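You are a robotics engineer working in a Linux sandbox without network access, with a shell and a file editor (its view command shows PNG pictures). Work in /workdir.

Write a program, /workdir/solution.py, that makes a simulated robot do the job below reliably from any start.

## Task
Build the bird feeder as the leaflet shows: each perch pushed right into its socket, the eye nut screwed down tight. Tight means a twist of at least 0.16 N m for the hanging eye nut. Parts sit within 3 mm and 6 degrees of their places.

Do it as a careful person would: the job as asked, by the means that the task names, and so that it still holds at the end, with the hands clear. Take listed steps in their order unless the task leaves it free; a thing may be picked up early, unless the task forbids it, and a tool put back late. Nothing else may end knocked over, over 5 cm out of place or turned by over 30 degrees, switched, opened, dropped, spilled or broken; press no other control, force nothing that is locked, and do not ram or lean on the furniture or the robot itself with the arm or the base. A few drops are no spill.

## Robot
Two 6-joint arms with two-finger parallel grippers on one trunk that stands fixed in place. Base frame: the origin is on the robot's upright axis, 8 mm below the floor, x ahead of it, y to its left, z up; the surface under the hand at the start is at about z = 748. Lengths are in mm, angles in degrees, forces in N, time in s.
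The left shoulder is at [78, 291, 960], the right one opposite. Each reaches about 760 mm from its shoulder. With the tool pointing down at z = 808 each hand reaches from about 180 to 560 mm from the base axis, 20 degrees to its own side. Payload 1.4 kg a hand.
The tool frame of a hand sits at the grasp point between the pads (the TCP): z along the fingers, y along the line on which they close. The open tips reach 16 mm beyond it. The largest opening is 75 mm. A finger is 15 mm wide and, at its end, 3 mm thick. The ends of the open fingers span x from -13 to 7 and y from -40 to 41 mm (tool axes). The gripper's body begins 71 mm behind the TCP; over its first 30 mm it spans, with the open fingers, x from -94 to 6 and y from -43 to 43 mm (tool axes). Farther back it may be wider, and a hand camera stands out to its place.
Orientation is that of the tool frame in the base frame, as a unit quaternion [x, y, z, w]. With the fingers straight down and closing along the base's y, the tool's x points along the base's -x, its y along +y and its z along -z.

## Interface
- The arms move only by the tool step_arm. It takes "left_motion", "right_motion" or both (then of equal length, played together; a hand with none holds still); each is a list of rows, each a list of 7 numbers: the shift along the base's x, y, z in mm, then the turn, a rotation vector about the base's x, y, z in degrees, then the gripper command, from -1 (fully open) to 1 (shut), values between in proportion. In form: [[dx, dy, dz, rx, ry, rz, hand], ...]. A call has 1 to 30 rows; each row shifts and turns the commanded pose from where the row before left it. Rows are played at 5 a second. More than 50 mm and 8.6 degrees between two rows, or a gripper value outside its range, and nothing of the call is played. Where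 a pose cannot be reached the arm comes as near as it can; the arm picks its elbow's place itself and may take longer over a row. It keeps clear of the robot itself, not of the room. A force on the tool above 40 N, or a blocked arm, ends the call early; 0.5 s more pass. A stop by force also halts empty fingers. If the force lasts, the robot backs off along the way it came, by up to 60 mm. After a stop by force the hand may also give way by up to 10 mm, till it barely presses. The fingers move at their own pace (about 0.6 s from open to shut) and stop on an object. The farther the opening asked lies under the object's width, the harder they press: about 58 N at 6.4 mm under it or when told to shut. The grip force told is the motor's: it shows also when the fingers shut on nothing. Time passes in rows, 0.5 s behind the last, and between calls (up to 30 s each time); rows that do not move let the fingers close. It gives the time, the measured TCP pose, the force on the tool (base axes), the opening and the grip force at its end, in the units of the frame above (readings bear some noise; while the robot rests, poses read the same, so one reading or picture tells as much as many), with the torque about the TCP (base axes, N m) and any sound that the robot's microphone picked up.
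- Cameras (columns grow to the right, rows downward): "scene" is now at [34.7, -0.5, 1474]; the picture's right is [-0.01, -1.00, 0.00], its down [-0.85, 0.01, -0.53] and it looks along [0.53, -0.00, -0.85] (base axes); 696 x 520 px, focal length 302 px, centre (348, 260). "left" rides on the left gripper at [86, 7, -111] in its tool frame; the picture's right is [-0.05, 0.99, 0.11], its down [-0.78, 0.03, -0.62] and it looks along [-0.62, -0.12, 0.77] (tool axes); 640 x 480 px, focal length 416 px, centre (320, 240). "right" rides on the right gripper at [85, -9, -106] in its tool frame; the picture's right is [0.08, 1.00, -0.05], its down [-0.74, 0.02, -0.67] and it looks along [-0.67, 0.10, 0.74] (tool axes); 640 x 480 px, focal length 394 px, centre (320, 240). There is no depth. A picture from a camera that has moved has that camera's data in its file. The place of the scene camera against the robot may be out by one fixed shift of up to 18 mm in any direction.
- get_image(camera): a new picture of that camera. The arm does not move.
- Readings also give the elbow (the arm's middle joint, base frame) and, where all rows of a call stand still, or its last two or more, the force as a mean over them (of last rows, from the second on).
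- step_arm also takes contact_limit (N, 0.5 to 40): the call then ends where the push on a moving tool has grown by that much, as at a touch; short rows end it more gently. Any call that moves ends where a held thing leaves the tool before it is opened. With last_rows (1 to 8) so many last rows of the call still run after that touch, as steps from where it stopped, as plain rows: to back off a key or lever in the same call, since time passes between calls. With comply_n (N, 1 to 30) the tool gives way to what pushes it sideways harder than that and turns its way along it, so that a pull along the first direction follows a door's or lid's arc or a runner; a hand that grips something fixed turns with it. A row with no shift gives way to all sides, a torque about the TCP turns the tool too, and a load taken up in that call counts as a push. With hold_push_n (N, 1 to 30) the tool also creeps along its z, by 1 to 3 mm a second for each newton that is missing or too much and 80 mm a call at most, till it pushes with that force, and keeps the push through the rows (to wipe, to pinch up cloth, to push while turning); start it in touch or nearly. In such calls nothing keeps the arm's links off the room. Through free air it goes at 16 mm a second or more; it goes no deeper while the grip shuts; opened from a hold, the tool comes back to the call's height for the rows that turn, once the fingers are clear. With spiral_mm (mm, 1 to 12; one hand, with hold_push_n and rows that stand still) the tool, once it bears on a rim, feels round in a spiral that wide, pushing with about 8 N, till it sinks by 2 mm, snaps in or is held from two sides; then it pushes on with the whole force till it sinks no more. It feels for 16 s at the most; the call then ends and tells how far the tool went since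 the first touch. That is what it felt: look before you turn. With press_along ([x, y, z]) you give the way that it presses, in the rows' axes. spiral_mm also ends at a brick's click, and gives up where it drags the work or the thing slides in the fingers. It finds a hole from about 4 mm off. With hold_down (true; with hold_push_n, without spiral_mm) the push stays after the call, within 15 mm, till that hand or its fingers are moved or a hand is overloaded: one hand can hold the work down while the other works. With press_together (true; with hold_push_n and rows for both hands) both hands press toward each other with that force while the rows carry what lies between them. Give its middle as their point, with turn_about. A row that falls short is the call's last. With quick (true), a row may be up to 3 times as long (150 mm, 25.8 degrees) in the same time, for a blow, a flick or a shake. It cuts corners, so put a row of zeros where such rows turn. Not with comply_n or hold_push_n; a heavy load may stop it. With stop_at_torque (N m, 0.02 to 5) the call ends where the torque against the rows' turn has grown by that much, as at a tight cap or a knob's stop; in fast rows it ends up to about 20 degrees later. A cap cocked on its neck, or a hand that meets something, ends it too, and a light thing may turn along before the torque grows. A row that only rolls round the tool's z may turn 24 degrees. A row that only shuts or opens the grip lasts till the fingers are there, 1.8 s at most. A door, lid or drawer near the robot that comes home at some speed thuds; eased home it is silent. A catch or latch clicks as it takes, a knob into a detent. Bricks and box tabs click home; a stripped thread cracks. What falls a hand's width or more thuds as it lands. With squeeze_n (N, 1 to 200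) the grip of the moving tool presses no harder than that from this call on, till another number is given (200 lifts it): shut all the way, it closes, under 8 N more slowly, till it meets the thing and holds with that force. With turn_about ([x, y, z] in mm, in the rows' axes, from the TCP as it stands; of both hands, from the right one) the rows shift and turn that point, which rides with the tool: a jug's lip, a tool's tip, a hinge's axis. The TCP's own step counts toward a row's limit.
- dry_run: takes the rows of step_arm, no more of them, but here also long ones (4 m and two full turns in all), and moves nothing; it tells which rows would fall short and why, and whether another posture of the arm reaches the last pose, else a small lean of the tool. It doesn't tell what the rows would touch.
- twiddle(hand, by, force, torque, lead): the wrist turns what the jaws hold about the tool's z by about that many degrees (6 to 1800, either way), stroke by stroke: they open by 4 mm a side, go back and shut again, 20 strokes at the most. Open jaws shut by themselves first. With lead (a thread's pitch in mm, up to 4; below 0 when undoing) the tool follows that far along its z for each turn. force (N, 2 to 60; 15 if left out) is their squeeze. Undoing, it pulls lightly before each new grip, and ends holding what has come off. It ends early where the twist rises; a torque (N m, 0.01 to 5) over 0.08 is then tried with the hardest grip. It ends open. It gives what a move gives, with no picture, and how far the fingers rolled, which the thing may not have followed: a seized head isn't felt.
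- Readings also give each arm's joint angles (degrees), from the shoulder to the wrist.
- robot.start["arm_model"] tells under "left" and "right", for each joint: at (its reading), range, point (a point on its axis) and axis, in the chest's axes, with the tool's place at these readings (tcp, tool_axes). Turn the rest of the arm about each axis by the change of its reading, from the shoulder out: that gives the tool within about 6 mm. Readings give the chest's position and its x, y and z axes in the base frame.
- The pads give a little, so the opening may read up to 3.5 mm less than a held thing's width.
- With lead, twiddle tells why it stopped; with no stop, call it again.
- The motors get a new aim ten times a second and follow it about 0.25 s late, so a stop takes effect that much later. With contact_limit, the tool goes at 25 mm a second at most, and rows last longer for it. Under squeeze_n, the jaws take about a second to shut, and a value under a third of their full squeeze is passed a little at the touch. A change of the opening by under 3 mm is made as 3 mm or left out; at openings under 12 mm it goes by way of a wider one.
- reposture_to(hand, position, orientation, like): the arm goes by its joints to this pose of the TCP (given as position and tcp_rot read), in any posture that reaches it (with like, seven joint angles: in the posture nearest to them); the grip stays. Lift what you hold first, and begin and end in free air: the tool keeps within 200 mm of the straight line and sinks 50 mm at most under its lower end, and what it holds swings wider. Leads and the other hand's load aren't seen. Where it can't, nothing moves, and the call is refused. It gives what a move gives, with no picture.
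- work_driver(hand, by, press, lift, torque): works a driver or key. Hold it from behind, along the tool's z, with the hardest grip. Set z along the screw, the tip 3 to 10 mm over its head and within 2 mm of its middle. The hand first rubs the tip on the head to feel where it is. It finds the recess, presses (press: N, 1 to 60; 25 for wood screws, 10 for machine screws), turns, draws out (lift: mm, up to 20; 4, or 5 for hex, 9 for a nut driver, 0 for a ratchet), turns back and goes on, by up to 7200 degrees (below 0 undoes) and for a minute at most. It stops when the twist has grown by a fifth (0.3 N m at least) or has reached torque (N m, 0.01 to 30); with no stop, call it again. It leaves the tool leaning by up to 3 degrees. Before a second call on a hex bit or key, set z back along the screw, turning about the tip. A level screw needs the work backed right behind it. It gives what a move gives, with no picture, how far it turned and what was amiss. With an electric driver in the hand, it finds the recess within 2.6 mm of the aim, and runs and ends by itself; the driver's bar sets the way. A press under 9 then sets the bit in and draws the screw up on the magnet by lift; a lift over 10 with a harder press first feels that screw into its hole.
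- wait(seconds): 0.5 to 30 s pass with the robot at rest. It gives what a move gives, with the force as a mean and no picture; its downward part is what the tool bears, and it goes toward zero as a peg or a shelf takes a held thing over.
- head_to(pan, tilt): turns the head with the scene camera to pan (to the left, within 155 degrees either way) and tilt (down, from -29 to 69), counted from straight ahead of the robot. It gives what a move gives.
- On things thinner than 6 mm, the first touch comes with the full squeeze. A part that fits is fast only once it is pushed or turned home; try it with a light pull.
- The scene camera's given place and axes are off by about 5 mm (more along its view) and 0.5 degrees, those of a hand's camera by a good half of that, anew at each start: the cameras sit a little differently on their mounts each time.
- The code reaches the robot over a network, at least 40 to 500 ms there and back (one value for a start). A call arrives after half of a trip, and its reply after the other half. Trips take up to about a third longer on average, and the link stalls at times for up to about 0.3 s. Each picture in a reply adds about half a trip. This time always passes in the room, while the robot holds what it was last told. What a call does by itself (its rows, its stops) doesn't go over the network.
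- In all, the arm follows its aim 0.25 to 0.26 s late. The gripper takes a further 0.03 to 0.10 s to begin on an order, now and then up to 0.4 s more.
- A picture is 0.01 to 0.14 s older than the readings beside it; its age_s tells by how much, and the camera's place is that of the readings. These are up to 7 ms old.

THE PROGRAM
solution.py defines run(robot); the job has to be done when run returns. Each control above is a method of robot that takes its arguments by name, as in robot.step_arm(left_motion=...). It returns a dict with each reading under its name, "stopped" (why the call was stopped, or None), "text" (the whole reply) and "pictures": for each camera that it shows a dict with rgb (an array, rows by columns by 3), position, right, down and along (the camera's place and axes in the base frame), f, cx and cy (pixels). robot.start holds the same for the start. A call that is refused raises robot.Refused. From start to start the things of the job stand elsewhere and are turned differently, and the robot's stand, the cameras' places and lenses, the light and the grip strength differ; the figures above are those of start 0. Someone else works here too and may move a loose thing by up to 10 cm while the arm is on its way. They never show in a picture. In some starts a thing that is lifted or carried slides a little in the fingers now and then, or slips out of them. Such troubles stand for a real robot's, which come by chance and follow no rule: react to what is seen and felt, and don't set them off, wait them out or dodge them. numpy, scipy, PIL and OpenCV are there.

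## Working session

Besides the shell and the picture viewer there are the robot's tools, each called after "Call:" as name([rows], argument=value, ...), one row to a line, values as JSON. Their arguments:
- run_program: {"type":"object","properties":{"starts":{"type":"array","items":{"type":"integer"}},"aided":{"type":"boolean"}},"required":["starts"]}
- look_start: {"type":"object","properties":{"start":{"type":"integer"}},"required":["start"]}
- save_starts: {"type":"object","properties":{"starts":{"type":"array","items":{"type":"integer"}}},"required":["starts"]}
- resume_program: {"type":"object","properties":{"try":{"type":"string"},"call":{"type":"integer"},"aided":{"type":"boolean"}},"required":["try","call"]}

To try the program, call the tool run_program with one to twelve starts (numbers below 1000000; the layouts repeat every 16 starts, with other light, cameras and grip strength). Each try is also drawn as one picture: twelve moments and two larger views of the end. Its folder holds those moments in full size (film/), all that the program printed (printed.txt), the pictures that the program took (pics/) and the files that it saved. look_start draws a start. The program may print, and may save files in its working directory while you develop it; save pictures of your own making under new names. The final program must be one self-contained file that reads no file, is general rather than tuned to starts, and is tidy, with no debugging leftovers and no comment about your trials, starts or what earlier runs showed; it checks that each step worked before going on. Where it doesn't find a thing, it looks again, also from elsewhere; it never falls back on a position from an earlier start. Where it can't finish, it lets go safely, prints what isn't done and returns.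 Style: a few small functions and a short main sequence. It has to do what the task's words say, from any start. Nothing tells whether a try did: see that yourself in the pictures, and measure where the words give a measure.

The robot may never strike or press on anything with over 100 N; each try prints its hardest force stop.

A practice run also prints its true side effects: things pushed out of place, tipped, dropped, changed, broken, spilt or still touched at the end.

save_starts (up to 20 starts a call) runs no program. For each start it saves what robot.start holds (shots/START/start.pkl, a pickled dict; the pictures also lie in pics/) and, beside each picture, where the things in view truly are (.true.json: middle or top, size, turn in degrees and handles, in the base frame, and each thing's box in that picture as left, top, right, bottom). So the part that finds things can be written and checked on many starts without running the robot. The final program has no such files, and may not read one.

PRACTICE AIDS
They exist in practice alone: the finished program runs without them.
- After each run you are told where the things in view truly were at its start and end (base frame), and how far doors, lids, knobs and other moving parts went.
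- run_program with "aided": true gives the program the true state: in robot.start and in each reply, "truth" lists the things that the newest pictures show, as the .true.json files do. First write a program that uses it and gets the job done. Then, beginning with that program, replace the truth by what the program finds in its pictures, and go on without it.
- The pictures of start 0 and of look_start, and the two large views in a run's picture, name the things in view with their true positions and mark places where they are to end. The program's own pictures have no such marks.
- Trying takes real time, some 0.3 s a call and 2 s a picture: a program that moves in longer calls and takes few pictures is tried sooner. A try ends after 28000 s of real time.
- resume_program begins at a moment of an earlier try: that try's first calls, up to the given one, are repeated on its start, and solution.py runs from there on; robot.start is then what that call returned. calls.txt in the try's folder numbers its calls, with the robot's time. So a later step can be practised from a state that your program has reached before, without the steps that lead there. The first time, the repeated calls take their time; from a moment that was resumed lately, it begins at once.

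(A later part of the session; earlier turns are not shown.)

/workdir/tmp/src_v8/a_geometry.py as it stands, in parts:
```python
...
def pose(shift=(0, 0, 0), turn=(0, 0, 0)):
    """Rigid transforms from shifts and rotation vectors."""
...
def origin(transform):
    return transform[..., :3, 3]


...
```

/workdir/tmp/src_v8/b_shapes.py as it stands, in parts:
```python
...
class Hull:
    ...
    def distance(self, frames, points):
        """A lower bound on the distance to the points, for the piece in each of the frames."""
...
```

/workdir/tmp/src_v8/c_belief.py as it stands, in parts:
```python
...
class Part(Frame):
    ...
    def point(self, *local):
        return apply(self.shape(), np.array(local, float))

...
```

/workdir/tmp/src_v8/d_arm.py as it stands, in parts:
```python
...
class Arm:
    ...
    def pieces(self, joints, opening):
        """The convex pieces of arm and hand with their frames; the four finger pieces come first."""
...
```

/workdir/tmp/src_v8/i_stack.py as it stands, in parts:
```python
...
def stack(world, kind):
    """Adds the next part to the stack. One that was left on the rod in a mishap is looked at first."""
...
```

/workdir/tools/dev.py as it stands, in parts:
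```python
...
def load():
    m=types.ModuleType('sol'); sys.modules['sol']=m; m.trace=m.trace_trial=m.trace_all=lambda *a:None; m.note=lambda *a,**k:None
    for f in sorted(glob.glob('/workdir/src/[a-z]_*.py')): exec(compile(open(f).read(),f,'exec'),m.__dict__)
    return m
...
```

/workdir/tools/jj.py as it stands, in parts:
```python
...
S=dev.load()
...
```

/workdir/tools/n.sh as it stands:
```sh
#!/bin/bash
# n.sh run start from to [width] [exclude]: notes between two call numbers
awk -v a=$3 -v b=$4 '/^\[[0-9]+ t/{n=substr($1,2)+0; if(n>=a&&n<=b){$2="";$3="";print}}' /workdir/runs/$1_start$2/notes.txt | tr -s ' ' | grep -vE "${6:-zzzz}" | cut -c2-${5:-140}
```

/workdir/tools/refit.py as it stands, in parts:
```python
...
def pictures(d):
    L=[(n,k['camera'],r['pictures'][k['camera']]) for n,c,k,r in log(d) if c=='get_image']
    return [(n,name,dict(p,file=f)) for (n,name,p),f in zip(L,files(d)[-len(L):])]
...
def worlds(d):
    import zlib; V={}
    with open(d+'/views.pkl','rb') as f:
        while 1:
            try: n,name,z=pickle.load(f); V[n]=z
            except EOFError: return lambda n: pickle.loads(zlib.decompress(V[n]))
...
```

View /workdir/tmp/m.png

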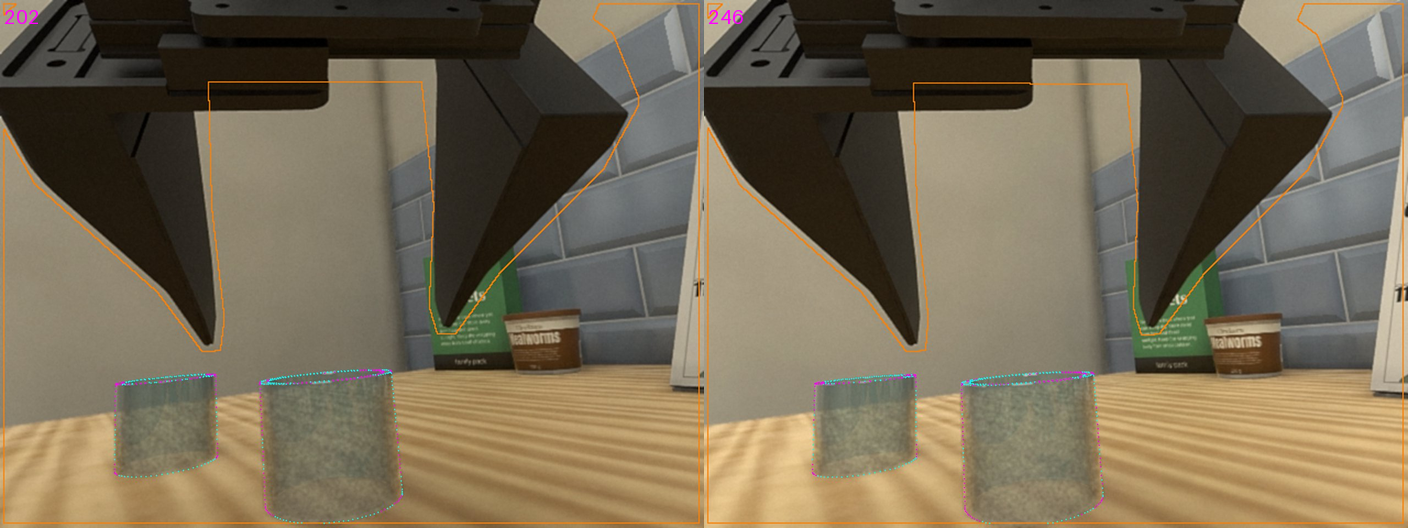

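```bash
cd /workdir && cat tools/refit.py tools/ov.py tools/tr.py; tools/n.sh 036 22 202 202 | head -3; tools/n.sh 036 41 257 257| head -3;  tools/n.sh 036 21 481 481| head -3; tools/n.sh 036 26 32 32| head -3; python tools/ov.py 036_start20 202 -k 440,640,800,960 -s 1.6 -c 1; cp tmp/m.png tmp/m0.png;  python tools/ov.py 036_start20 202 -k 440,640,800,960 -s 1.6 -c 1 -raw; python -c "
import cv2,numpy as np; cv2.imwrite('tmp/m.png',np.hstack([cv2.imread('tmp/m0.png'),cv2.imread('tmp/m.png')]))"
```

```text
import sys,pickle,glob,cv2,os; sys.path.insert(0,'/workdir/tools'); from jj import *
np.set_printoptions(precision=2,suppress=True,linewidth=200)
def files(d): return [f for f in sorted(glob.glob(d+'/pics/*.png'),key=lambda f:int(os.path.basename(f).split('_')[0])) if '/000_' not in f]
def pictures(d):
    L=[(n,k['camera'],r['pictures'][k['camera']]) for n,c,k,r in log(d) if c=='get_image']
    return [(n,name,dict(p,file=f)) for (n,name,p),f in zip(L,files(d)[-len(L):])]
def viewof(w,name,p):
    p=dict(p,rgb=cv2.imread(p['file'])[...,::-1].copy())
    arm={a.name:a for a in w.arms}.get(name)
    if arm: arm.follow(S.camera_pose(p)@S.inv(arm.camera_mount))
    else: w.head.nominal=S.camera_pose(p)
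    return S.View(w,p,arm.camera if arm else w.head)
def worlds(d):
    import zlib; V={}
    with open(d+'/views.pkl','rb') as f:
        while 1:
            try: n,name,z=pickle.load(f); V[n]=z
            except EOFError: return lambda n: pickle.loads(zlib.decompress(V[n]))
def notes(d):
    import re; return [(int(m[1]),m[2]) for l in open(d+'/notes.txt') for m in [re.match(r'\[(\d+) \S+ \S+ (.*)',l)] if m]
import sys; sys.path.insert(0,'/workdir/tools'); from mont import mont
from PIL import Image, ImageDraw
import numpy as np,glob,argparse
a=argparse.ArgumentParser(); a.add_argument('run'); a.add_argument('n',nargs='+',type=int); a.add_argument('-k',default='240,260,1040,960'); a.add_argument('-s',type=float,default=.75); a.add_argument('-c',type=int,default=3); a.add_argument('-raw',action='store_true'); a=a.parse_args()
d=glob.glob(f'/workdir/runs/{a.run}*')[0]; ims=[]
for n in a.n:
    f=f'{d}/o{n:04d}.jpg'
    if a.raw or not glob.glob(f):
        from refit import pictures; f=min(pictures(d),key=lambda x:abs(x[0]-n))[2]['file']; im=Image.open(f).convert('RGB'); im=im.resize((im.width*2,im.height*2),Image.BICUBIC)
    else: im=Image.open(f)
    if im.width==1280: im=im.rotate(180)
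    im=im.crop(tuple(map(int,a.k.split(',')))); im=im.resize((int(im.width*a.s),int(im.height*a.s)),Image.LANCZOS); ImageDraw.Draw(im).text((4,4),str(n),fill=(255,0,255),font_size=20); ims.append(np.array(im))
mont(ims,'/workdir/tmp/m.png',a.c)
"""tr.py run_start [from to]: truth changes per call"""
import sys; sys.path.insert(0,'/workdir/tools'); from jj import *
def truth(r):
    th=r.get('truth'); return (th['things'] if isinstance(th,dict) else th) or []
if __name__=='__main__':
    lo,hi=map(int,sys.argv[2:4]); seen=set()
    for n,c,k,r in log('/workdir/runs/'+sys.argv[1]):
        now={(t['name'].split()[-1],*map(int,t['centre']),int(t['yaw']),int(t['tilt'])) for t in truth(r)}
        if lo<=n<=hi and now-seen: print(n,*sorted(now-seen))
        seen|=now
202 look202 right ring:.93/1 tube:.37/63! tube:.58/1 perch:.78/1
202 TROUBLE the tube is not where it was
257 look257 right base:.91/1 roof:1.00/1 ring:.90/1 ring:.77/3 tube:.84/4 tube:.34/13! perch:.70/5 perch:.94/11
257 TROUBLE the tube is not where it was
481 look481 right roof:.97/1 lid:.37/1!
481 found lid 2.25 [ 603.43 -435.47 744.42]
481 TROUBLE the lid is not where it was
32 look32 left base:.86/1 roof:.90/5 ring:.83/1 ring:.94/0 cone:.21/4! tube:.68/2 tube:.58/2 perch:.48/3! perch:.71/1 nut:.93/0
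32 found cone 1.88 [404.32 426.78 751.01]
32 TROUBLE the cone is not where it was
```

View /workdir/tmp/m.png

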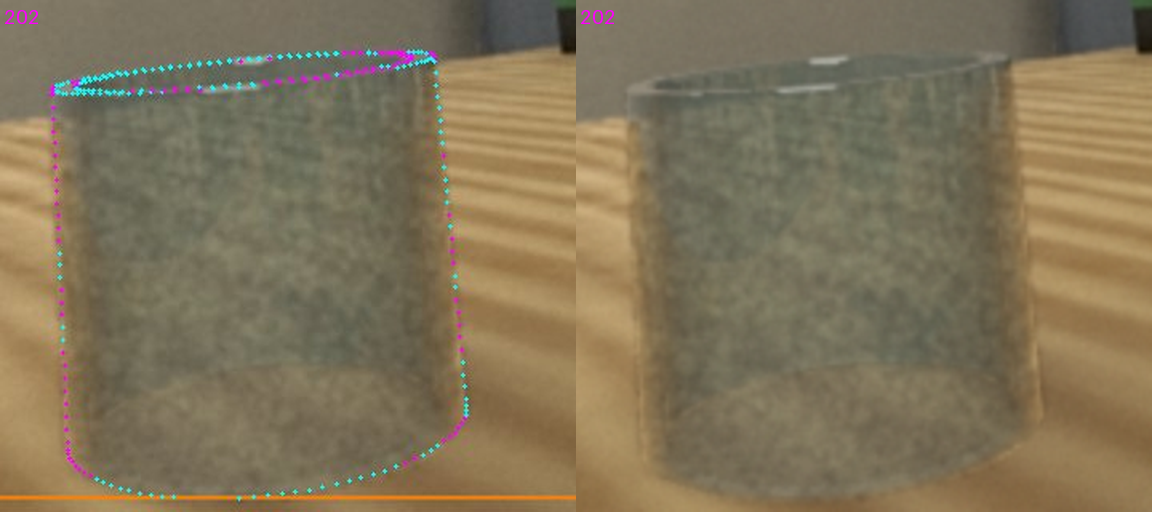

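```bash
cd /workdir && tools/n.sh 036 34 190 420 130 'look|settle|seek base \[0.[7-9][0-9]*\]|stand by|CHECKP' | cut -c1-110 | head -70; python tools/tr.py 036_start34 0 420 | grep perch | cut -c1-400
```

```text
228 found tube 1.78 [ 559.42 -243.24 741.86]
245 LOST tube 0.66 0.5 [ 560.14 -242.93 741.91]
256 found tube 1.56 [363.54 220.51 741.96]
258 found tube 1.74 [ 559.18 -243.04 741.98]
259 STEP mapping the table
259 ROOM 5.0 1.0 741.98
259 STEP making room round the base
259 LINE 70 [3 3 3 0 0 0 0 3 2 0 0 0 1 0 1 1 2 3]
259 STROKES [12.11 24. 12.4 96. ]
259 STEP cone
259 FETCH cone 7.27 left -39.99 55.0
265 grip cone 13.6 [-0.41 0.06 -0.72 -0.08 0.06 -0.05]
270 seek cone [0.86]
270 watch [ 0.77 -0.62 1.62 -0.57 -0.47 0.5 ]
273 seek cone [0.78]
273 watch [ 0.87 -0.53 0.94 0.76 0.04 -0.21]
273 line up [ 0.6 0.52 -2.53]
274 thrust 2.26
275 pressed 4.16
275 pressed 4.16
276 entered 2.65 [-0.46 -0.31 -2.65]
279 seek cone [0.8]
279 watch [ 0.62 -0.21 0.84 0.98 0.32 -0.66]
282 seek cone [0.81]
282 watch [ 0.65 -0.2 0.82 0.8 0.29 -0.83]
282 line up [-0.09 0.25 -5.19]
283 thrust 1.12
284 pressed 3.67
285 pressed 10.12
286 entered 9.95 [ 0.02 1.53 -9.95]
288 seek cone [0.87]
288 watch [ 0.85 -0.48 0.92 0.33 0.06 -0.9 ]
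291 seat [ 0.65 -1.02 0.28 -0.32 -0.16 -0.08]
296 seek cone [0.92]
296 PLACED cone [ 0.16 -0.47 -0.06] 1.33 -89.83
296 STEP lower ring
296 FETCH ring 10.73 left 82.57 58.0
302 grip ring 56.4 [ 1.67 -0.3 -0.96 -0.08 -0.63 -0.02]
309 seek ring [0.4 0.41 0.42]
309 watch [0.31 2.38 1.07 0.64 0.21 0.11]
312 seek ring [0.85]
312 watch [0.3 2.38 1.16 0.78 0.21 0.11]
315 seek ring [0.84]
315 watch [0.34 2.4 1.29 0.88 0.21 0.21]
315 line up [ 0.44 0.98 -3.76]
316 thrust 2.7
317 pressed 3.67
318 pressed 6.6
319 entered 6.11 [-2.3 -0.9 -6.11]
321 seek ring [0.8]
321 watch [ 0.71 2.13 1.37 0.56 -0.28 0.62]
323 seat [ 0.25 0.1 0.36 0.1 -0.07 0.05]
328 seek ring [0.79]
328 PLACED ring [ 0.07 -0.15 0.12] 0.55 -0.16
328 STEP first perch
328 PERCH 0 4.63 right
328 FETCH perch 5.63 right 85.98 40.0
336 grip perch 19.2 [-5.15 -3.23 -5.44 -0.92 1.24 -0.3 ]
339 TROUBLE the jaws missed the perch
344 seek base [0.65 0.64 0.64]
346 seek base [0.66 0.66 0.62]
348 seek base [0.64 0.64 0.64]
350 LOST tube 0.66 0.52 [ 562.85 -241.44 738.63]
352 seek base [0.69 0.65 0.67]
361 found perch 2.11 [494.59 7.76 754.61]
363 LOST ring 0.27 0 [540.34 525.31 739.01]
365 seek base [0. 0. 0.]
367 seek base [0. 0. 0.]
369 seek base [0. 0. 0.]
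374 seek base [0.64 0.65 0.63]
1 ('base', 492, 113, 861, 3, 0) ('cone', 430, 407, 757, -165, 0) ('lid', 471, 269, 751, 9, 0) ('nut', 574, -158, 747, -18, 106) ('perch', 431, -48, 755, 104, 0) ('perch', 465, -30, 755, 99, 0) ('perch', 498, -12, 754, 88, 6) ('perch', 537, -19, 755, 99, 0) ('rest', 483, -28, 747, -81, 0) ('ring', 544, 505, 768, 66, 0) ('ring', 575, 369, 768, -57, 0) ('roof', 638, -26, 757, -87, 0) ('tube', 367, 20
332 ('perch', 497, -13, 753, 84, 11)
334 ('perch', 431, -47, 755, 104, 0) ('rest', 483, -27, 747, -81, 0)
338 ('perch', 497, -12, 753, 84, 11)
339 ('perch', 431, -47, 755, 104, 1)
383 ('perch', 496, -13, 753, 84, 11)
385 ('perch', 465, -29, 755, 99, 0) ('perch', 496, -12, 753, 84, 11) ('perch', 537, -18, 755, 99, 0)
```

```bash
cd /workdir && tools/n.sh 036 34 329 339 130; python tools/ov.py 036_start34 331 333 18 20 -k 0,200,1280,960 -s 0.55 -c 2; tools/n.sh 036 34 8 40 150 'seek|look'
```

```text
332 look331 right base:.76/4 roof:.88/23 ring:.83/9 perch:.43/10! perch:.90/0 perch:.90/13 perch:.52/17 tube:.45/3!
332 settle [-0.08 -1.27 -1.09 -0.46 0.15 -0.21]
334 look333 right perch:.77/12
334 settle [-2.33 -1.96 -5.83 -0.59 0.83 -0.37]
335 settle [-4.62 -3.14 -5.66 -0.78 1. -0.12]
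336 settle [-5.15 -3.23 -5.44 -0.92 1.24 -0.3 ]
336 grip perch 19.2 [-5.15 -3.23 -5.44 -0.92 1.24 -0.3 ]
339 TROUBLE the jaws missed the perch
10 LOST nut 0.75 0.55 [ 582.01 -133.96 754.78]
10 found nut 1.89 [ 580.97 -135.5 754.18]
36 found tube 1.66 [ 561.47 -240.13 742.21]
40 LOST tube 0.65 0.52 [ 561.61 -241.3 741.66]
```

View /workdir/tmp/m.png

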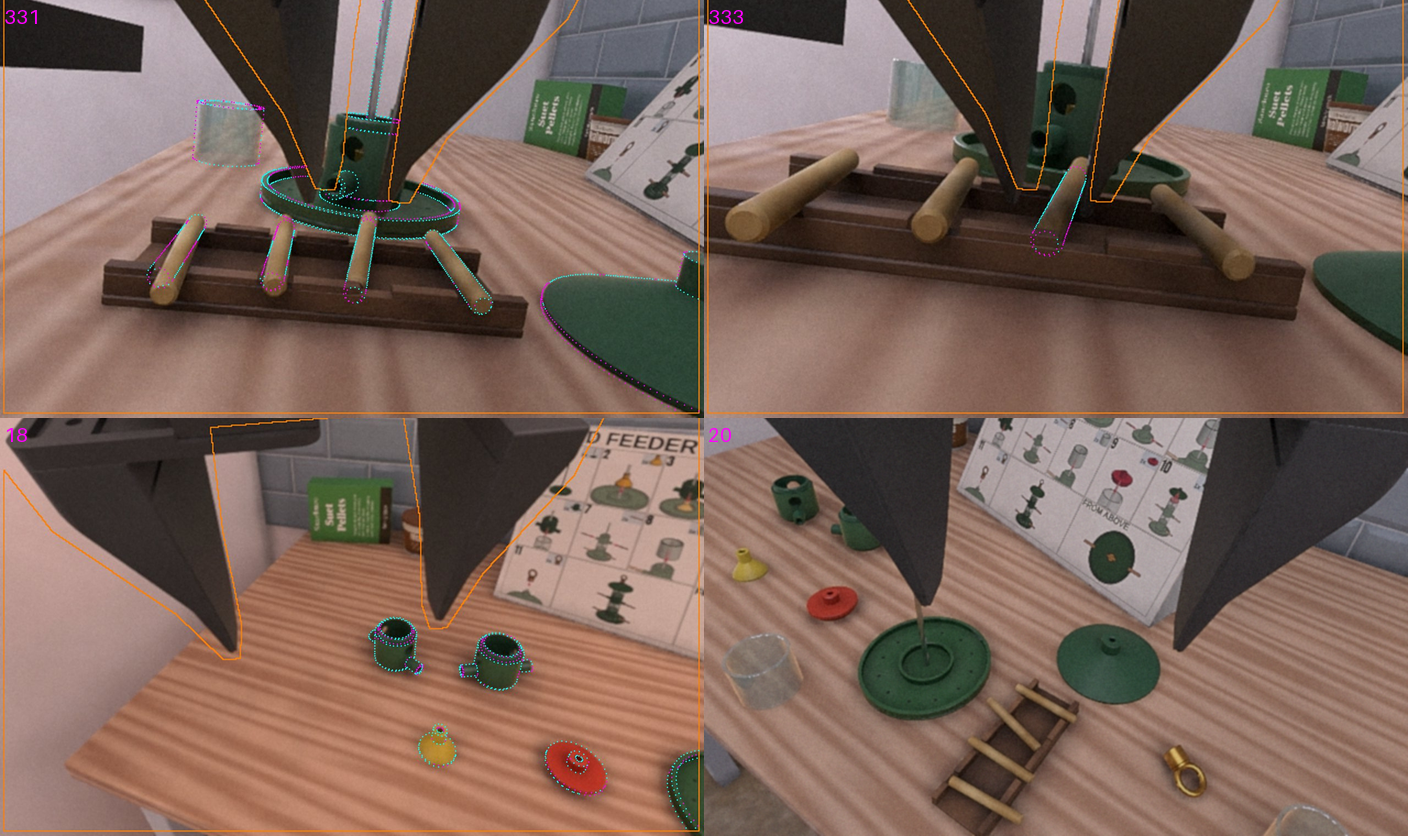

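```bash
cd /workdir && tools/n.sh 036 23 64 122 150 'settle|seek base \[0.[7-9][0-9]*\]|stand by|CHECKP|look[89][0-9]|look1[01][0-9]' | head -30; python tools/tr.py 036_start23 60 125 | cut -c1-300;  python tools/ov.py 036_start23 68 70 120 166 -k 0,200,1280,960 -s 0.5 -c 2
```

```text
64 look63 left base:.69/1 roof:.90/15 ring:.89/17 lid:.87/1 tube:.56/1
68 look67 left ring:.89/4
69 grip ring 55.0 [ 0.8 -1.91 0.81 -0.07 -0.46 -0.17]
72 STOPPED stopped in row 4 (left hand): the held thing left the tool; the commanded pose is now the measured one []
74 TROUBLE a move ended early (stopped in row 4 (left hand): the held thing left the tool; the commanded pose is now the measured one)
91 seek base [0. 0. 0.]
93 seek base [0. 0. 0.]
95 seek base [0. 0. 0.]
106 seek base [0. 0. 0.]
111 found ring 1.76 [617.34 79.54 739.94]
117 FETCH ring 11.63 right 57.07 58.0
120 look120 right ring:.65/6 tube:.85/14 ring:.31/6!
120 TROUBLE the ring is not where it was
62 ('pot', 1016, 149, 782, -134, 0)
69 ('ring', 685, 80, 768, 63, 0)
70 ('ring', 686, 79, 813, 63, 0)
72 ('ring', 620, 95, 768, 98, 90)
```

View /workdir/tmp/m.png

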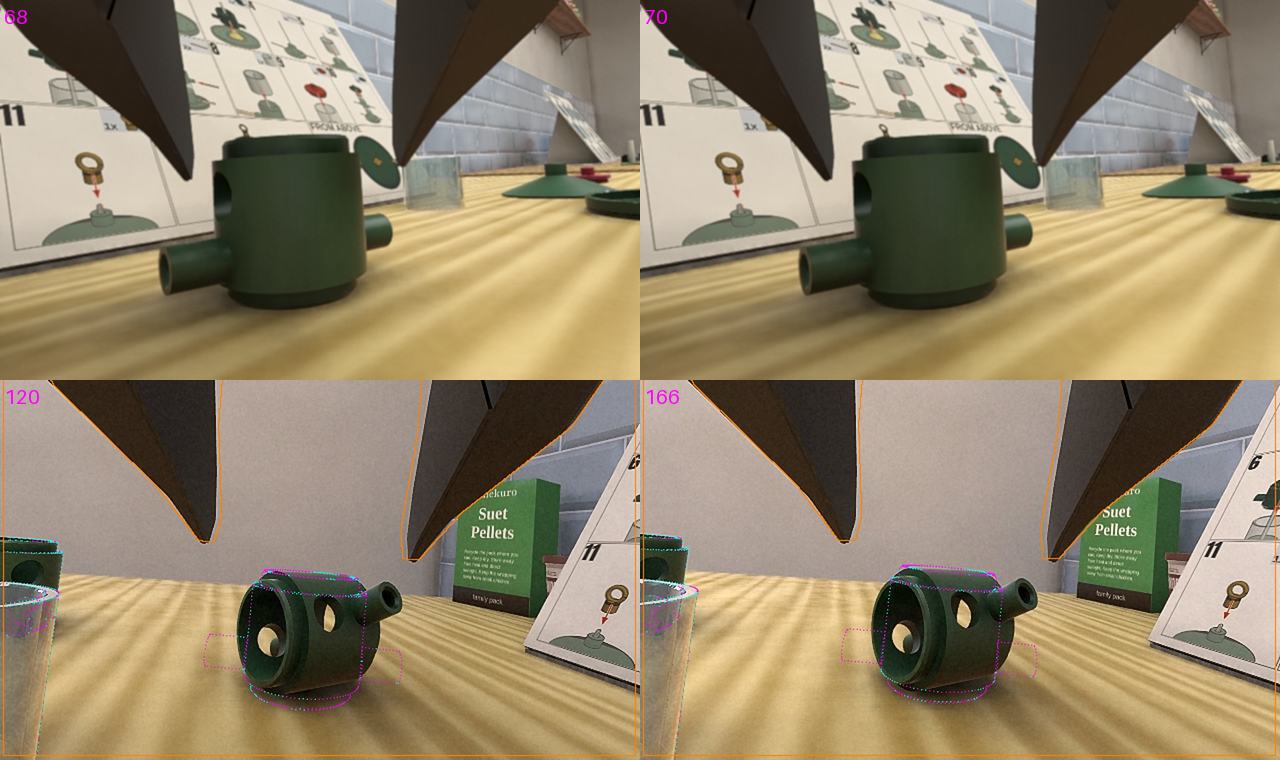

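```bash
cd /workdir && tools/n.sh 036 24 66 135 130 'settle|stand by|CHECKP|watch' | head -60; python tools/tr.py 036_start24 60 135 | cut -c1-200 | head -30;  python tools/ov.py 036_start24 79 80 83 84 -k 0,100,1280,960 -s 0.5 -c 2
```

```text
67 look66 right ring:.81/4 ring:.70/7 tube:.51/0
70 look69 right ring:.86/3
72 grip ring 59.8 [ 0.33 -0.56 -1.1 0.09 -0.06 0.11]
77 look76 right
77 look77 left base:.76/38 cone:.96/16
77 seek base [0.86]
77 look76 right ring:.82/16
77 look77 left
77 seek ring [0.82]
80 look79 right base:.84/2 cone:.36/2! base:.84/0 cone:.40/19! base:.83/0 cone:.40/19!
80 look80 left base:.84/5 cone:.84/1 base:.85/2 cone:.82/2 base:.85/2 cone:.86/2
80 seek base [0.63 0.63 0.64]
80 look79 right ring:.54/8 ring:.86/5 ring:.84/1
80 look80 left ring:.45/12! ring:.83/12 ring:.84/7
80 seek ring [0.27 0.85 0.84] WIDE
84 look83 right base:.61/30 base:.87/2
84 look84 left base:.41/10! base:.90/1
84 seek base [0.31 0.89] WIDE
84 look83 right ring:.83/0
84 look84 left ring:.92/2
84 seek ring [0.87]
84 line up [ 5.28 3.16 -4.09]
89 look88 right base:.70/14 base:.86/1
89 look89 left base:.42/3! base:.90/0
89 seek base [0.35 0.88] WIDE
89 look88 right ring:.84/0
89 look89 left ring:.90/1
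89 seek ring [0.87]
89 line up [ 4.92 1. -5.32]
94 look93 right base:.63/9 base:.89/1
94 look94 left base:.49/1! base:.92/0
94 seek base [0.32 0.91] WIDE
94 look93 right ring:.83/0
94 look94 left ring:.90/1
94 seek ring [0.87]
94 line up [ 4.17 3.1 -4.18]
99 look98 right base:.64/18 base:.88/2
99 look99 left base:.40/13! base:.93/0
99 seek base [0.32 0.9 ] WIDE
99 look98 right ring:.84/0
99 look99 left ring:.91/1
99 seek ring [0.87]
99 line up [ 4.69 1.32 -3.91]
102 look101 right base:.61/14 base:.88/1
102 look102 left base:.42/2! base:.92/0
102 seek base [0.3 0.9] WIDE
102 look101 right ring:.84/0
102 look102 left ring:.91/1
102 seek ring [0.88]
102 line up [ 4.88 2.78 -4.93]
106 look105 right base:.64/9 base:.88/1
106 look106 left base:.47/4! base:.92/0
106 seek base [0.32 0.9 ] WIDE
106 look105 right ring:.86/0
106 look106 left ring:.92/1
106 seek ring [0.89]
106 line up [ 4.81 2.73 -4.83]
107 thrust -0.57
108 pressed -0.17
109 pressed 0.23
60 ('cone', 539, -103, 771, -163, 0)
73 ('ring', 475, 93, 822, -38, 1)
74 ('ring', 531, -103, 1065, -102, 1)
78 ('ring', 536, -101, 826, -100, 1)
81 ('base', 545, -102, 878, -14, 0) ('cone', 545, -102, 771, -163, 0) ('ring', 539, -103, 794, -100, 0)
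82 ('cone', 544, -102, 771, -163, 0) ('ring', 540, -105, 795, -100, 0)
85 ('base', 548, -101, 878, -14, 0) ('cone', 548, -101, 771, -163, 0) ('ring', 544, -101, 797, -99, 0)
86 ('base', 549, -100, 878, -14, 0) ('cone', 548, -100, 771, -163, 0) ('ring', 544, -100, 795, -99, 0)
87 ('ring', 544, -101, 796, -99, 0)
90 ('base', 551, -100, 878, -14, 0) ('cone', 550, -100, 771, -163, 0) ('ring', 546, -101, 795, -99, 0)
91 ('base', 552, -100, 878, -14, 0) ('cone', 551, -100, 771, -163, 0) ('ring', 547, -101, 795, -99, 0)
92 ('base', 553, -100, 878, -14, 0) ('cone', 552, -100, 771, -163, 0) ('ring', 549, -103, 795, -100, 0)
95 ('base', 557, -98, 878, -14, 0) ('cone', 557, -98, 771, -163, 0) ('ring', 553, -100, 797, -99, 0)
96 ('base', 558, -98, 878, -14, 0) ('ring', 553, -100, 794, -100, 0)
97 ('ring', 554, -99, 795, -100, 0)
100 ('base', 562, -97, 878, -14, 0) ('cone', 561, -97, 771, -163, 0) ('ring', 557, -99, 796, -100, 0)
103 ('base', 565, -96, 878, -14, 0) ('cone', 564, -96, 771, -163, 0) ('ring', 559, -98, 796, -99, 1)
104 ('base', 566, -95, 878, -14, 0) ('cone', 565, -95, 771, -163, 0) ('ring', 561, -98, 796, -100, 0)
107 ('base', 571, -94, 878, -14, 0) ('cone', 570, -94, 771, -164, 0) ('ring', 567, -95, 791, -100, 0)
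109 ('base', 571, -93, 878, -15, 0) ('cone', 571, -93, 771, -163, 0) ('ring', 567, -95, 791, -99, 2)
110 ('base', 574, -92, 878, -15, 0) ('cone', 573, -93, 771, -159, 0) ('ring', 568, -95, 792, -99, 1)
111 ('ring', 568, -95, 792, -99, 0)
112 ('ring', 568, -95, 794, -99, 1)
115 ('base', 575, -92, 878, -15, 0) ('cone', 575, -92, 771, -159, 0) ('ring', 574, -93, 798, -100, 0)
116 ('base', 576, -92, 878, -15, 0) ('ring', 573, -93, 797, -100, 0)
117 ('ring', 573, -91, 796, -99, 0)
120 ('base', 578, -91, 878, -15, 0) ('cone', 577, -92, 771, -159, 0) ('ring', 576, -91, 796, -99, 0)
121 ('cone', 578, -92, 771, -159, 0) ('ring', 575, -94, 795, -100, 0)
122 ('base', 579, -91, 878, -15, 0) ('ring', 575, -95, 793, -99, 0)
125 ('base', 581, -90, 878, -15, 0) ('cone', 580, -91, 771, -159, 0) ('ring', 578, -92, 795, -100, 0)
```

View /workdir/tmp/m.png

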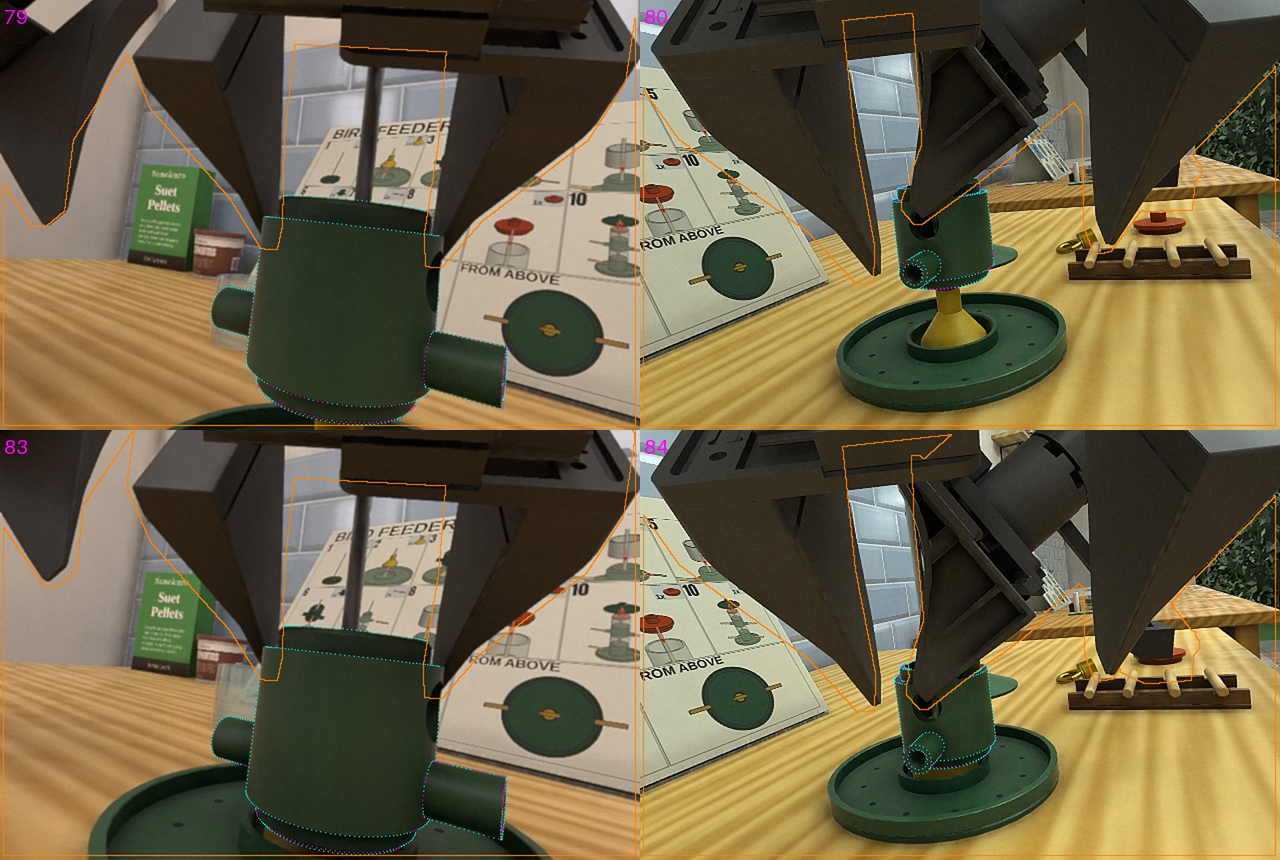

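```bash
cd /workdir && cat > tmp/g.py <<'E'
import sys; sys.path.insert(0,'/workdir/tools'); from refit import *
d='/workdir/runs/'+sys.argv[1]; W=worlds(d); lo,hi=map(int,sys.argv[2:4])
for n,name,p in pictures(d):
    if not lo<=n<=hi: continue
    w=W(n)
    for a in w.arms:
        if a.load and a.name==name:
            rod=np.array([w.stack[0].point(0,0,h) for h in np.arange(0,248,1.)])
            ax=np.array([a.load.point(0,0,h) for h in np.arange(0,148,1.)])
            P=a.pieces(a.joints[None],a.opening)
            print(n,a.name,a.load.kind,'slide',w.belief.mean[a.load.index],'cam',w.belief.mean[a.camera.index],'rod',np.array([h.distance(f,rod)[0]-3 for h,f in P[2:6]]),'axis',np.array([h.distance(f,ax)[0]-3 for h,f in P[4:5]]),'pitch',round(np.degrees(np.arccos(-a.pose()[2,2]))))
E
python tmp/g.py 036_start24 70 100; python tmp/g.py 036_start27 215 237; python tmp/g.py 036_start41 280 301; python tmp/g.py 034_start17 130 157;  tools/n.sh 036 27 212 240 130 'stand by|CHECKP|look|seek'; python tools/tr.py 036_start27 212 240 | cut -c1-200
```

```text
76 right ring slide [ 0.25  0.09  0.   -0.06  0.16  0.  ] cam [ 1.22  2.79 -3.94 -0.27  0.1   0.32] rod [57. 57. 57. 57.] axis [11.02] pitch 58
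79 right ring slide [-0.02  1.95 -3.94 -0.25 -0.72 -1.92] cam [ 0.94  4.6  -3.75 -0.34  0.16  0.26] rod [28.43 23.23  2.91 27.59] axis [10.35] pitch 57
83 right ring slide [ 0.35  1.34 -8.56 -1.48 -1.25 -2.6 ] cam [ 0.89  5.29 -4.23 -0.34  0.15  0.31] rod [26.86 24.08  0.1  24.37] axis [10.23] pitch 56
88 right ring slide [ 0.43  1.29 -8.58 -1.74 -1.39 -2.73] cam [ 0.89  5.28 -4.23 -0.34  0.16  0.31] rod [26.07 24.75 -0.11 23.96] axis [9.66] pitch 56
93 right ring slide [ 0.45  1.21 -8.57 -1.76 -1.34 -2.69] cam [ 0.89  5.28 -4.24 -0.34  0.17  0.3 ] rod [25.24 25.57 -0.31 23.69] axis [9.72] pitch 56
98 right ring slide [ 0.46  1.22 -8.56 -1.79 -1.32 -2.7 ] cam [ 0.89  5.28 -4.24 -0.34  0.18  0.3 ] rod [25.82 25.57 -0.87 23.37] axis [9.66] pitch 56
231 left tube slide [-0.19  0.16  0.   -0.1  -0.11  0.  ] cam [ 2.18  1.16  1.2  -0.12 -0.16 -0.22] rod [57. 57. 57. 57.] axis [13.06] pitch 58
234 left tube slide [-1.38 -1.36  0.31  0.42 -0.61 -0.37] cam [ 2.18  1.12  1.25 -0.13 -0.15 -0.23] rod [26.25 23.6  13.22 43.22] axis [9.72] pitch 59
295 right tube slide [-0.28 -0.1   0.    0.03 -0.09  0.  ] cam [-0.89 -0.94 -0.91 -0.05 -0.01 -0.05] rod [57. 57. 57. 57.] axis [11.64] pitch 58
298 right tube slide [-0.64  0.46 -0.12 -0.27  0.08 -0.51] cam [-0.87 -0.94 -0.81 -0.06 -0.01 -0.06] rod [25.58 23.63 10.63 40.63] axis [10.67] pitch 57
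130 left ring slide [  4.74 -12.96  -9.83 -16.13  -5.69  -2.04] cam [3.91 2.33 1.89 0.14 0.18 0.09] rod [ 21.77  25.95 -17.88  -0.37] axis [0.71] pitch 43
135 left ring slide [  4.77 -13.04  -9.78 -16.16  -5.72  -2.05] cam [3.93 2.35 1.88 0.14 0.17 0.1 ] rod [ 22.27  25.62 -17.95  -0.91] axis [0.7] pitch 42
143 left ring slide [  4.83 -13.15  -9.8  -16.09  -5.74  -1.97] cam [3.97 2.41 1.87 0.15 0.16 0.11] rod [ 22.41  23.89 -17.92   0.91] axis [0.9] pitch 44
148 left ring slide [  4.74 -12.75  -9.61 -16.14  -5.79  -1.84] cam [3.95 2.38 1.86 0.14 0.17 0.1 ] rod [ 23.16  24.8  -17.93  -0.76] axis [0.34] pitch 42
153 left ring slide [  4.85 -13.14  -9.7  -16.06  -5.75  -1.88] cam [4.01 2.55 1.8  0.14 0.14 0.12] rod [ 22.84  24.9  -17.8   -0.55] axis [0.86] pitch 43
217 oblique -0.97
219 PERCHED -0.87 109.9
219 STEP lower tube
219 FETCH tube 12.01 left 50.0 58.0
222 settle [ 0.2 -0.5 -0.47 -0.1 0.15 -0.02]
224 settle [ 0.32 -0.76 -0.79 -0.08 0.14 0.02]
225 grip tube 56.0 [-0.08 -0.77 -1. -0.05 0.04 0.01]
232 watch [-1.38 -1.36 0.31 0.42 -0.61 -0.37]
235 watch [-1.46 -1.4 0.2 0.22 -0.33 -0.14]
236 LAG [-12.54 6.48 -30.57 2.39 4.61 -0.65]
237 TROUBLE the left arm is held back
212 ('perch', 570, 94, 750, -70, 3)
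213 ('cone', 592, 35, 752, 171, 0)
225 ('tube', 401, 298, 755, -80, 0)
226 ('tube', 401, 298, 799, -80, 0)
227 ('tube', 401, 298, 800, -80, 0)
229 ('tube', 589, 34, 1031, -140, 0)
233 ('tube', 602, 33, 867, -139, 1)
236 ('tube', 608, 29, 854, -139, 5)
239 ('tube', 608, 29, 1022, -139, 5)
240 ('tube', 44, 509, 1050, -24, 39)
```

```bash
cd /workdir && python - <<'E'
import sys; sys.path.insert(0,'/workdir/tools'); from refit import *
W=worlds('/workdir/runs/036_start24')
for n in (79,83,88):
    w=W(n); a=w.arms[1]; print(n,S.origin(a.load.pose()),a.load.pose()[:3,2],S.origin(w.stack[0].pose()),S.origin(a.pose()),a.pose()[:3,2],w.scale)
E
python tools/ov.py 036_start27 234 235 -k 0,0,1280,960 -s 0.5 -c 2 -raw; cp tmp/m.png tmp/m0.png; python tools/ov.py 036_start41 298 299 -k 0,0,1280,960 -s 0.5 -c 2 -raw;  python -c "
import cv2,numpy as np; cv2.imwrite('tmp/m.png',np.vstack([cv2.imread('tmp/m0.png'),cv2.imread('tmp/m.png')]))"; python tools/tr.py 036_start41 292 303 | cut -c1-200; python tools/jj.py 036 27 left 229 238
```

```text
79 [ 527.55 -112.4   800.81] [0.01 0.   1.  ] [ 529.55 -113.64  747.69] [ 529.59 -111.56  852.96] [ 0.82  0.17 -0.54] 1.0631638567684703
83 [ 529.57 -114.01  764.38] [0. 0. 1.] [ 530.07 -113.91  747.57] [ 532.07 -112.92  821.12] [ 0.81  0.17 -0.56] 1.064357292347995
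88 [ 534.12 -113.1   764.78] [0. 0. 1.] [ 534.75 -112.18  747.61] [ 536.81 -111.99  821.53] [ 0.81  0.17 -0.56] 1.0643357337210548
292 ('tube', 454, 59, 818, 69, 0)
293 ('tube', 608, -66, 1045, 97, 0)
297 ('tube', 607, -65, 874, 98, 0)
298 ('tube', 607, -65, 873, 98, 0)
300 ('base', 610, -65, 870, 177, 1) ('cone', 609, -67, 769, 131, 1) ('perch', 597, -4, 768, -80, 13) ('perch', 619, -128, 768, -80, 22) ('ring', 608, -66, 782, 100, 1) ('tube', 619, -61, 863, 98, 3)
301 ('tube', 619, -60, 863, 98, 3)
302 ('perch', 597, -4, 767, -80, 13) ('tube', 619, -60, 863, 98, 4)
303 ('tube', 620, -60, 1036, 98, 3)
229 20 -11.64 19.67 -83.23 36.24 35.69 43.24 | -11.62 18.81 -82.45 36.45 35.37 42.92 | -0.02  0.86 -0.78 -0.21  0.31  0.33
233 13  0.89  8.43 26.32 -35.63 -0.90 -0.28 |  0.63  7.58 25.76 -34.00 -0.47 -0.28 |  0.26  0.85  0.57 -1.63 -0.44 -0.01
236 18 -0.24  2.79  4.82 -7.53  0.33  0.21 | -0.37  1.44  4.21 -9.77 -0.38  0.00 |  0.13  1.35  0.62  2.24  0.71  0.21
238 5  0.00 -0.24 -0.17 -0.49 -0.08 -0.01 |  0.02  0.00  0.11 -0.28 -0.00  0.08 | -0.02 -0.25 -0.28 -0.21 -0.08 -0.08
```

View /workdir/tmp/m.png

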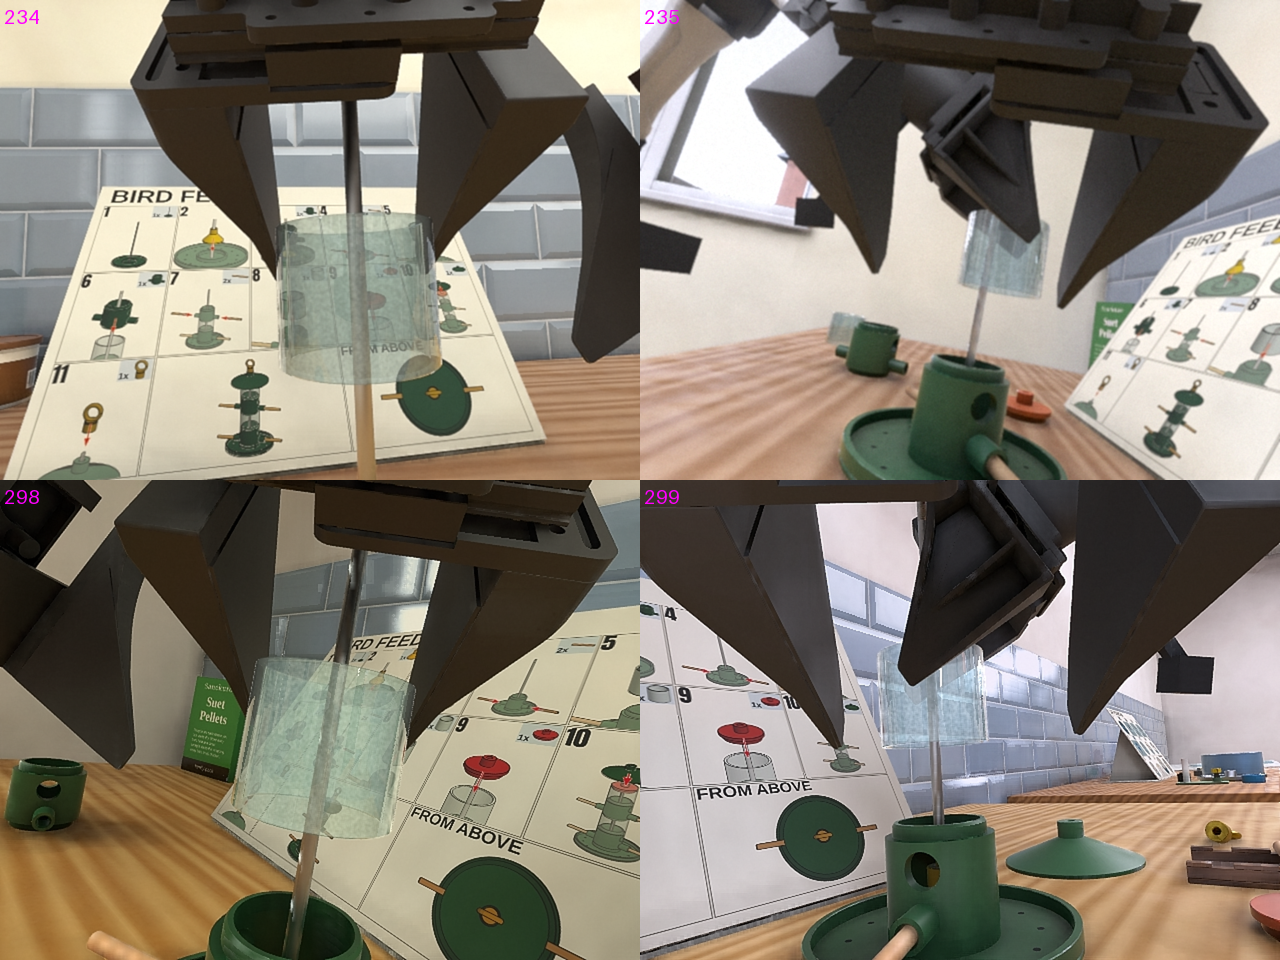

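```bash
cd /workdir && tools/n.sh 036 27 229 235 150 'stand by|CHECKP|settle';  python tools/ov.py 036_start27 231 232 234 235 -k 0,100,1280,960 -s 0.5 -c 2; sed -n 1,200p tools/creep.py
```

```text
232 look231 left base:.54/16 base:.54/16!
232 look232 right base:.84/4 ring:.82/1 base:.86/11 ring:.82/0 base:.84/0 ring:.81/1
232 seek base [0.55 0.74 0.55] WIDE
232 look231 left tube:.79/2
232 look232 right
232 seek tube [0.79]
232 watch [-1.38 -1.36 0.31 0.42 -0.61 -0.37]
235 look234 left base:.91/0
235 look235 right base:.80/0 ring:.82/0
235 seek base [0.84]
235 look234 left tube:.88/1
235 look235 right tube:.55/12
235 seek tube [0.72]
235 watch [-1.46 -1.4 0.2 0.22 -0.33 -0.14]
"""creep.py run start..: half distance between opposite perches minus 63.2 s, at the end of each step"""
import sys; sys.path.insert(0,'/workdir/tools'); from refit import *
from tr import truth
for st in sys.argv[2:]:
    d=f'/workdir/runs/{sys.argv[1]}_start{st}'; ck={n:t.split()[1] for n,t in notes(d) if t.startswith('CHECKPOINT')}; acc={0:[],1:[]}; out=[]
    for n,c,k,r in log(d):
        th=truth(r); b=[t for t in th if t['name']=='feeder base']
        if b:
            b=b[0]; s=b['size'][2]/247
            for lv in (0,1):
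                p=[t['centre'] for t in th if t['name']=='wooden perch' and np.hypot(*np.subtract(t['centre'],b['centre'])[:2])<72*s and abs((t['centre'][2]-b['foot_top_z'][0])/s-(20,114)[lv])<4]
                if len(p)==2: acc[lv].append(S.norm(np.subtract(*p))/2-63.2*s)
        if n in ck and acc[0]: out.append(ck[n][:9]+' '+'/'.join('%.1f'%a[-1] for a in acc.values() if a))
    print(st,', '.join(out),'END',['%.1f'%a[-1] for a in acc.values() if a])
```

View /workdir/tmp/m.png

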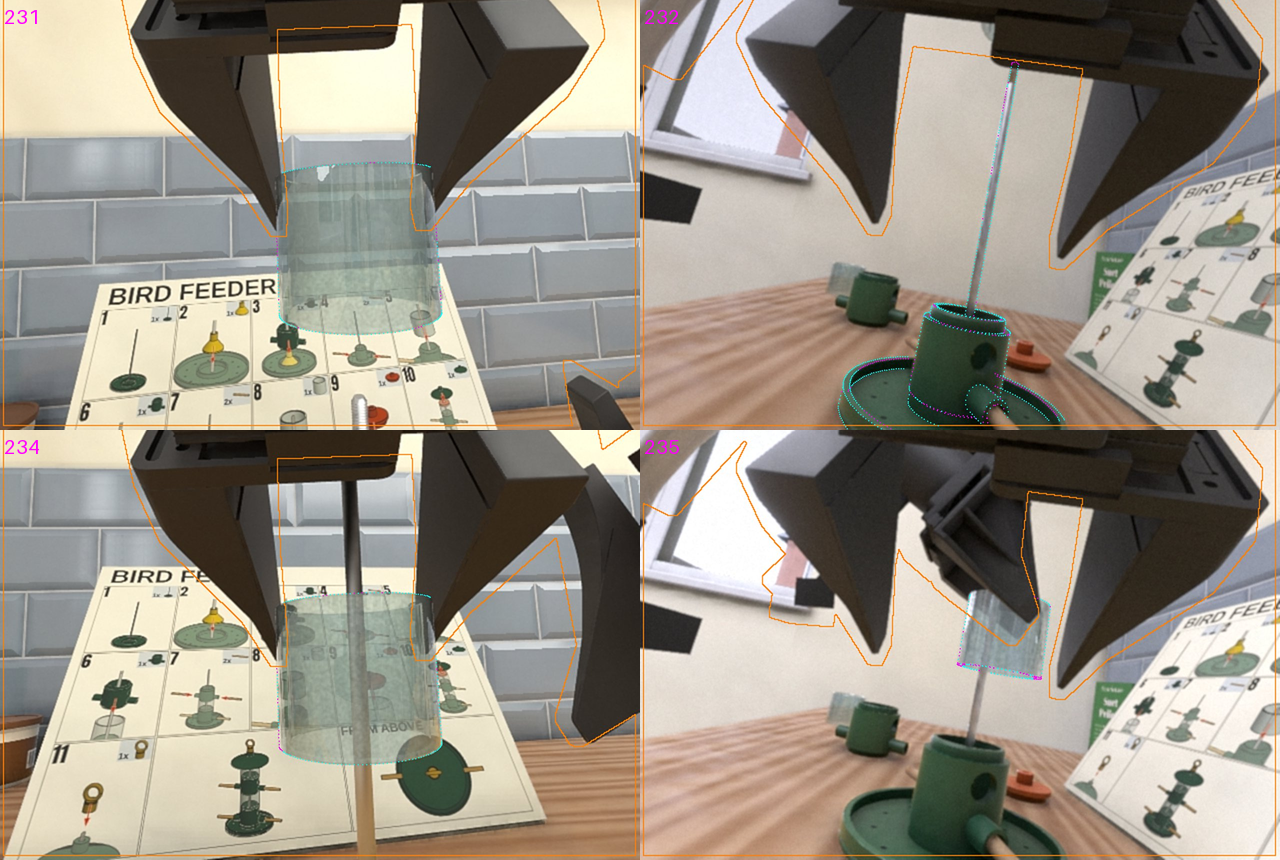

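```bash
cd /workdir && tools/n.sh 036 26 165 260 110 'stand by|CHECKP|settle|look|seek [a-z]* \[0.[7-9][0-9]*\]|watch' | head -60; python tools/tr.py 036_start26 175 215 | grep -oE "^[0-9]+|\('(perch', 5|ring', [45][019]|base)[^)]*\)" | tr '\n' ' ' | sed "s/[(',]//g" | cut -c1-2500
```

```text
166 grip perch 6.2 [ 0.01 -0.22 -2.09 -0.18 -0.16 -0.13]
176 grip ring 54.2 [-0.48 0.27 -1.13 -0.1 -0.09 0.07]
181 seek base [0.45 0.8 0.59] WIDE
186 seek perch [0.47 0.85] WIDE
186 line up [-2.6 0.34 -1.08]
187 thrust 0.81
188 pressed 7.66
188 pressed 7.66
189 entered 8.37 [-8.57 -0.62 0.19]
194 slid [-2.12 0.51 0.86]
196 pushed [ 1.31 2.17 -1.41] 12.0
197 relaxed [-1.35 1.45 0.43]
199 pushed [ 1.61 2.59 -1.43] 12.0
200 relaxed [-1.31 1.63 0.67]
202 pushed [ 1.89 3.07 -1.2 ] 12.0
203 relaxed [-1.43 1.72 1.04]
210 oblique 1.43
212 PERCHED 4.06 170.93
212 TROUBLE a perch is not home
223 PERCH 0 2.87 left
229 grip perch 14.0 [ 0.77 -0.28 1.36 -0.24 -0.26 -0.1 ]
237 grip ring 54.6 [-2.71 0.16 -1.93 0.6 0.8 -0.24]
239 seek base [0.41 0.62 0.76] WIDE
242 slid [-1.31 0.19 0.92]
244 pushed [ 1.87 0.9 -0.66] 12.0
245 relaxed [-1.73 0.09 1.84]
247 pushed [ 2.01 2.12 -0.48] 12.0
248 relaxed [-0.84 1.17 1.41]
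255 oblique 2.3
257 PERCHED 4.13 172.56
257 TROUBLE a perch is not home
176 ring 498 114 782 170 1) 179 perch 585 95 769 170 45) 182 perch 579 104 767 172 46) ring 498 114 782 169 1) 183 perch 582 102 768 172 46) 184 perch 580 101 770 172 46) 187 perch 577 103 769 173 47) 188 perch 570 102 768 172 47) 189 perch 569 102 768 172 47) 193 perch 565 102 767 172 48) ring 497 114 782 170 0) 194 perch 561 103 769 171 46) 196 perch 560 104 769 171 45) 197 perch 561 104 770 171 45) ring 497 114 782 171 0) 199 perch 560 104 770 171 45) ring 497 113 782 171 0) 202 perch 560 104 770 171 46) 203 perch 561 104 770 171 46) 205 perch 561 104 767 172 45) 
```

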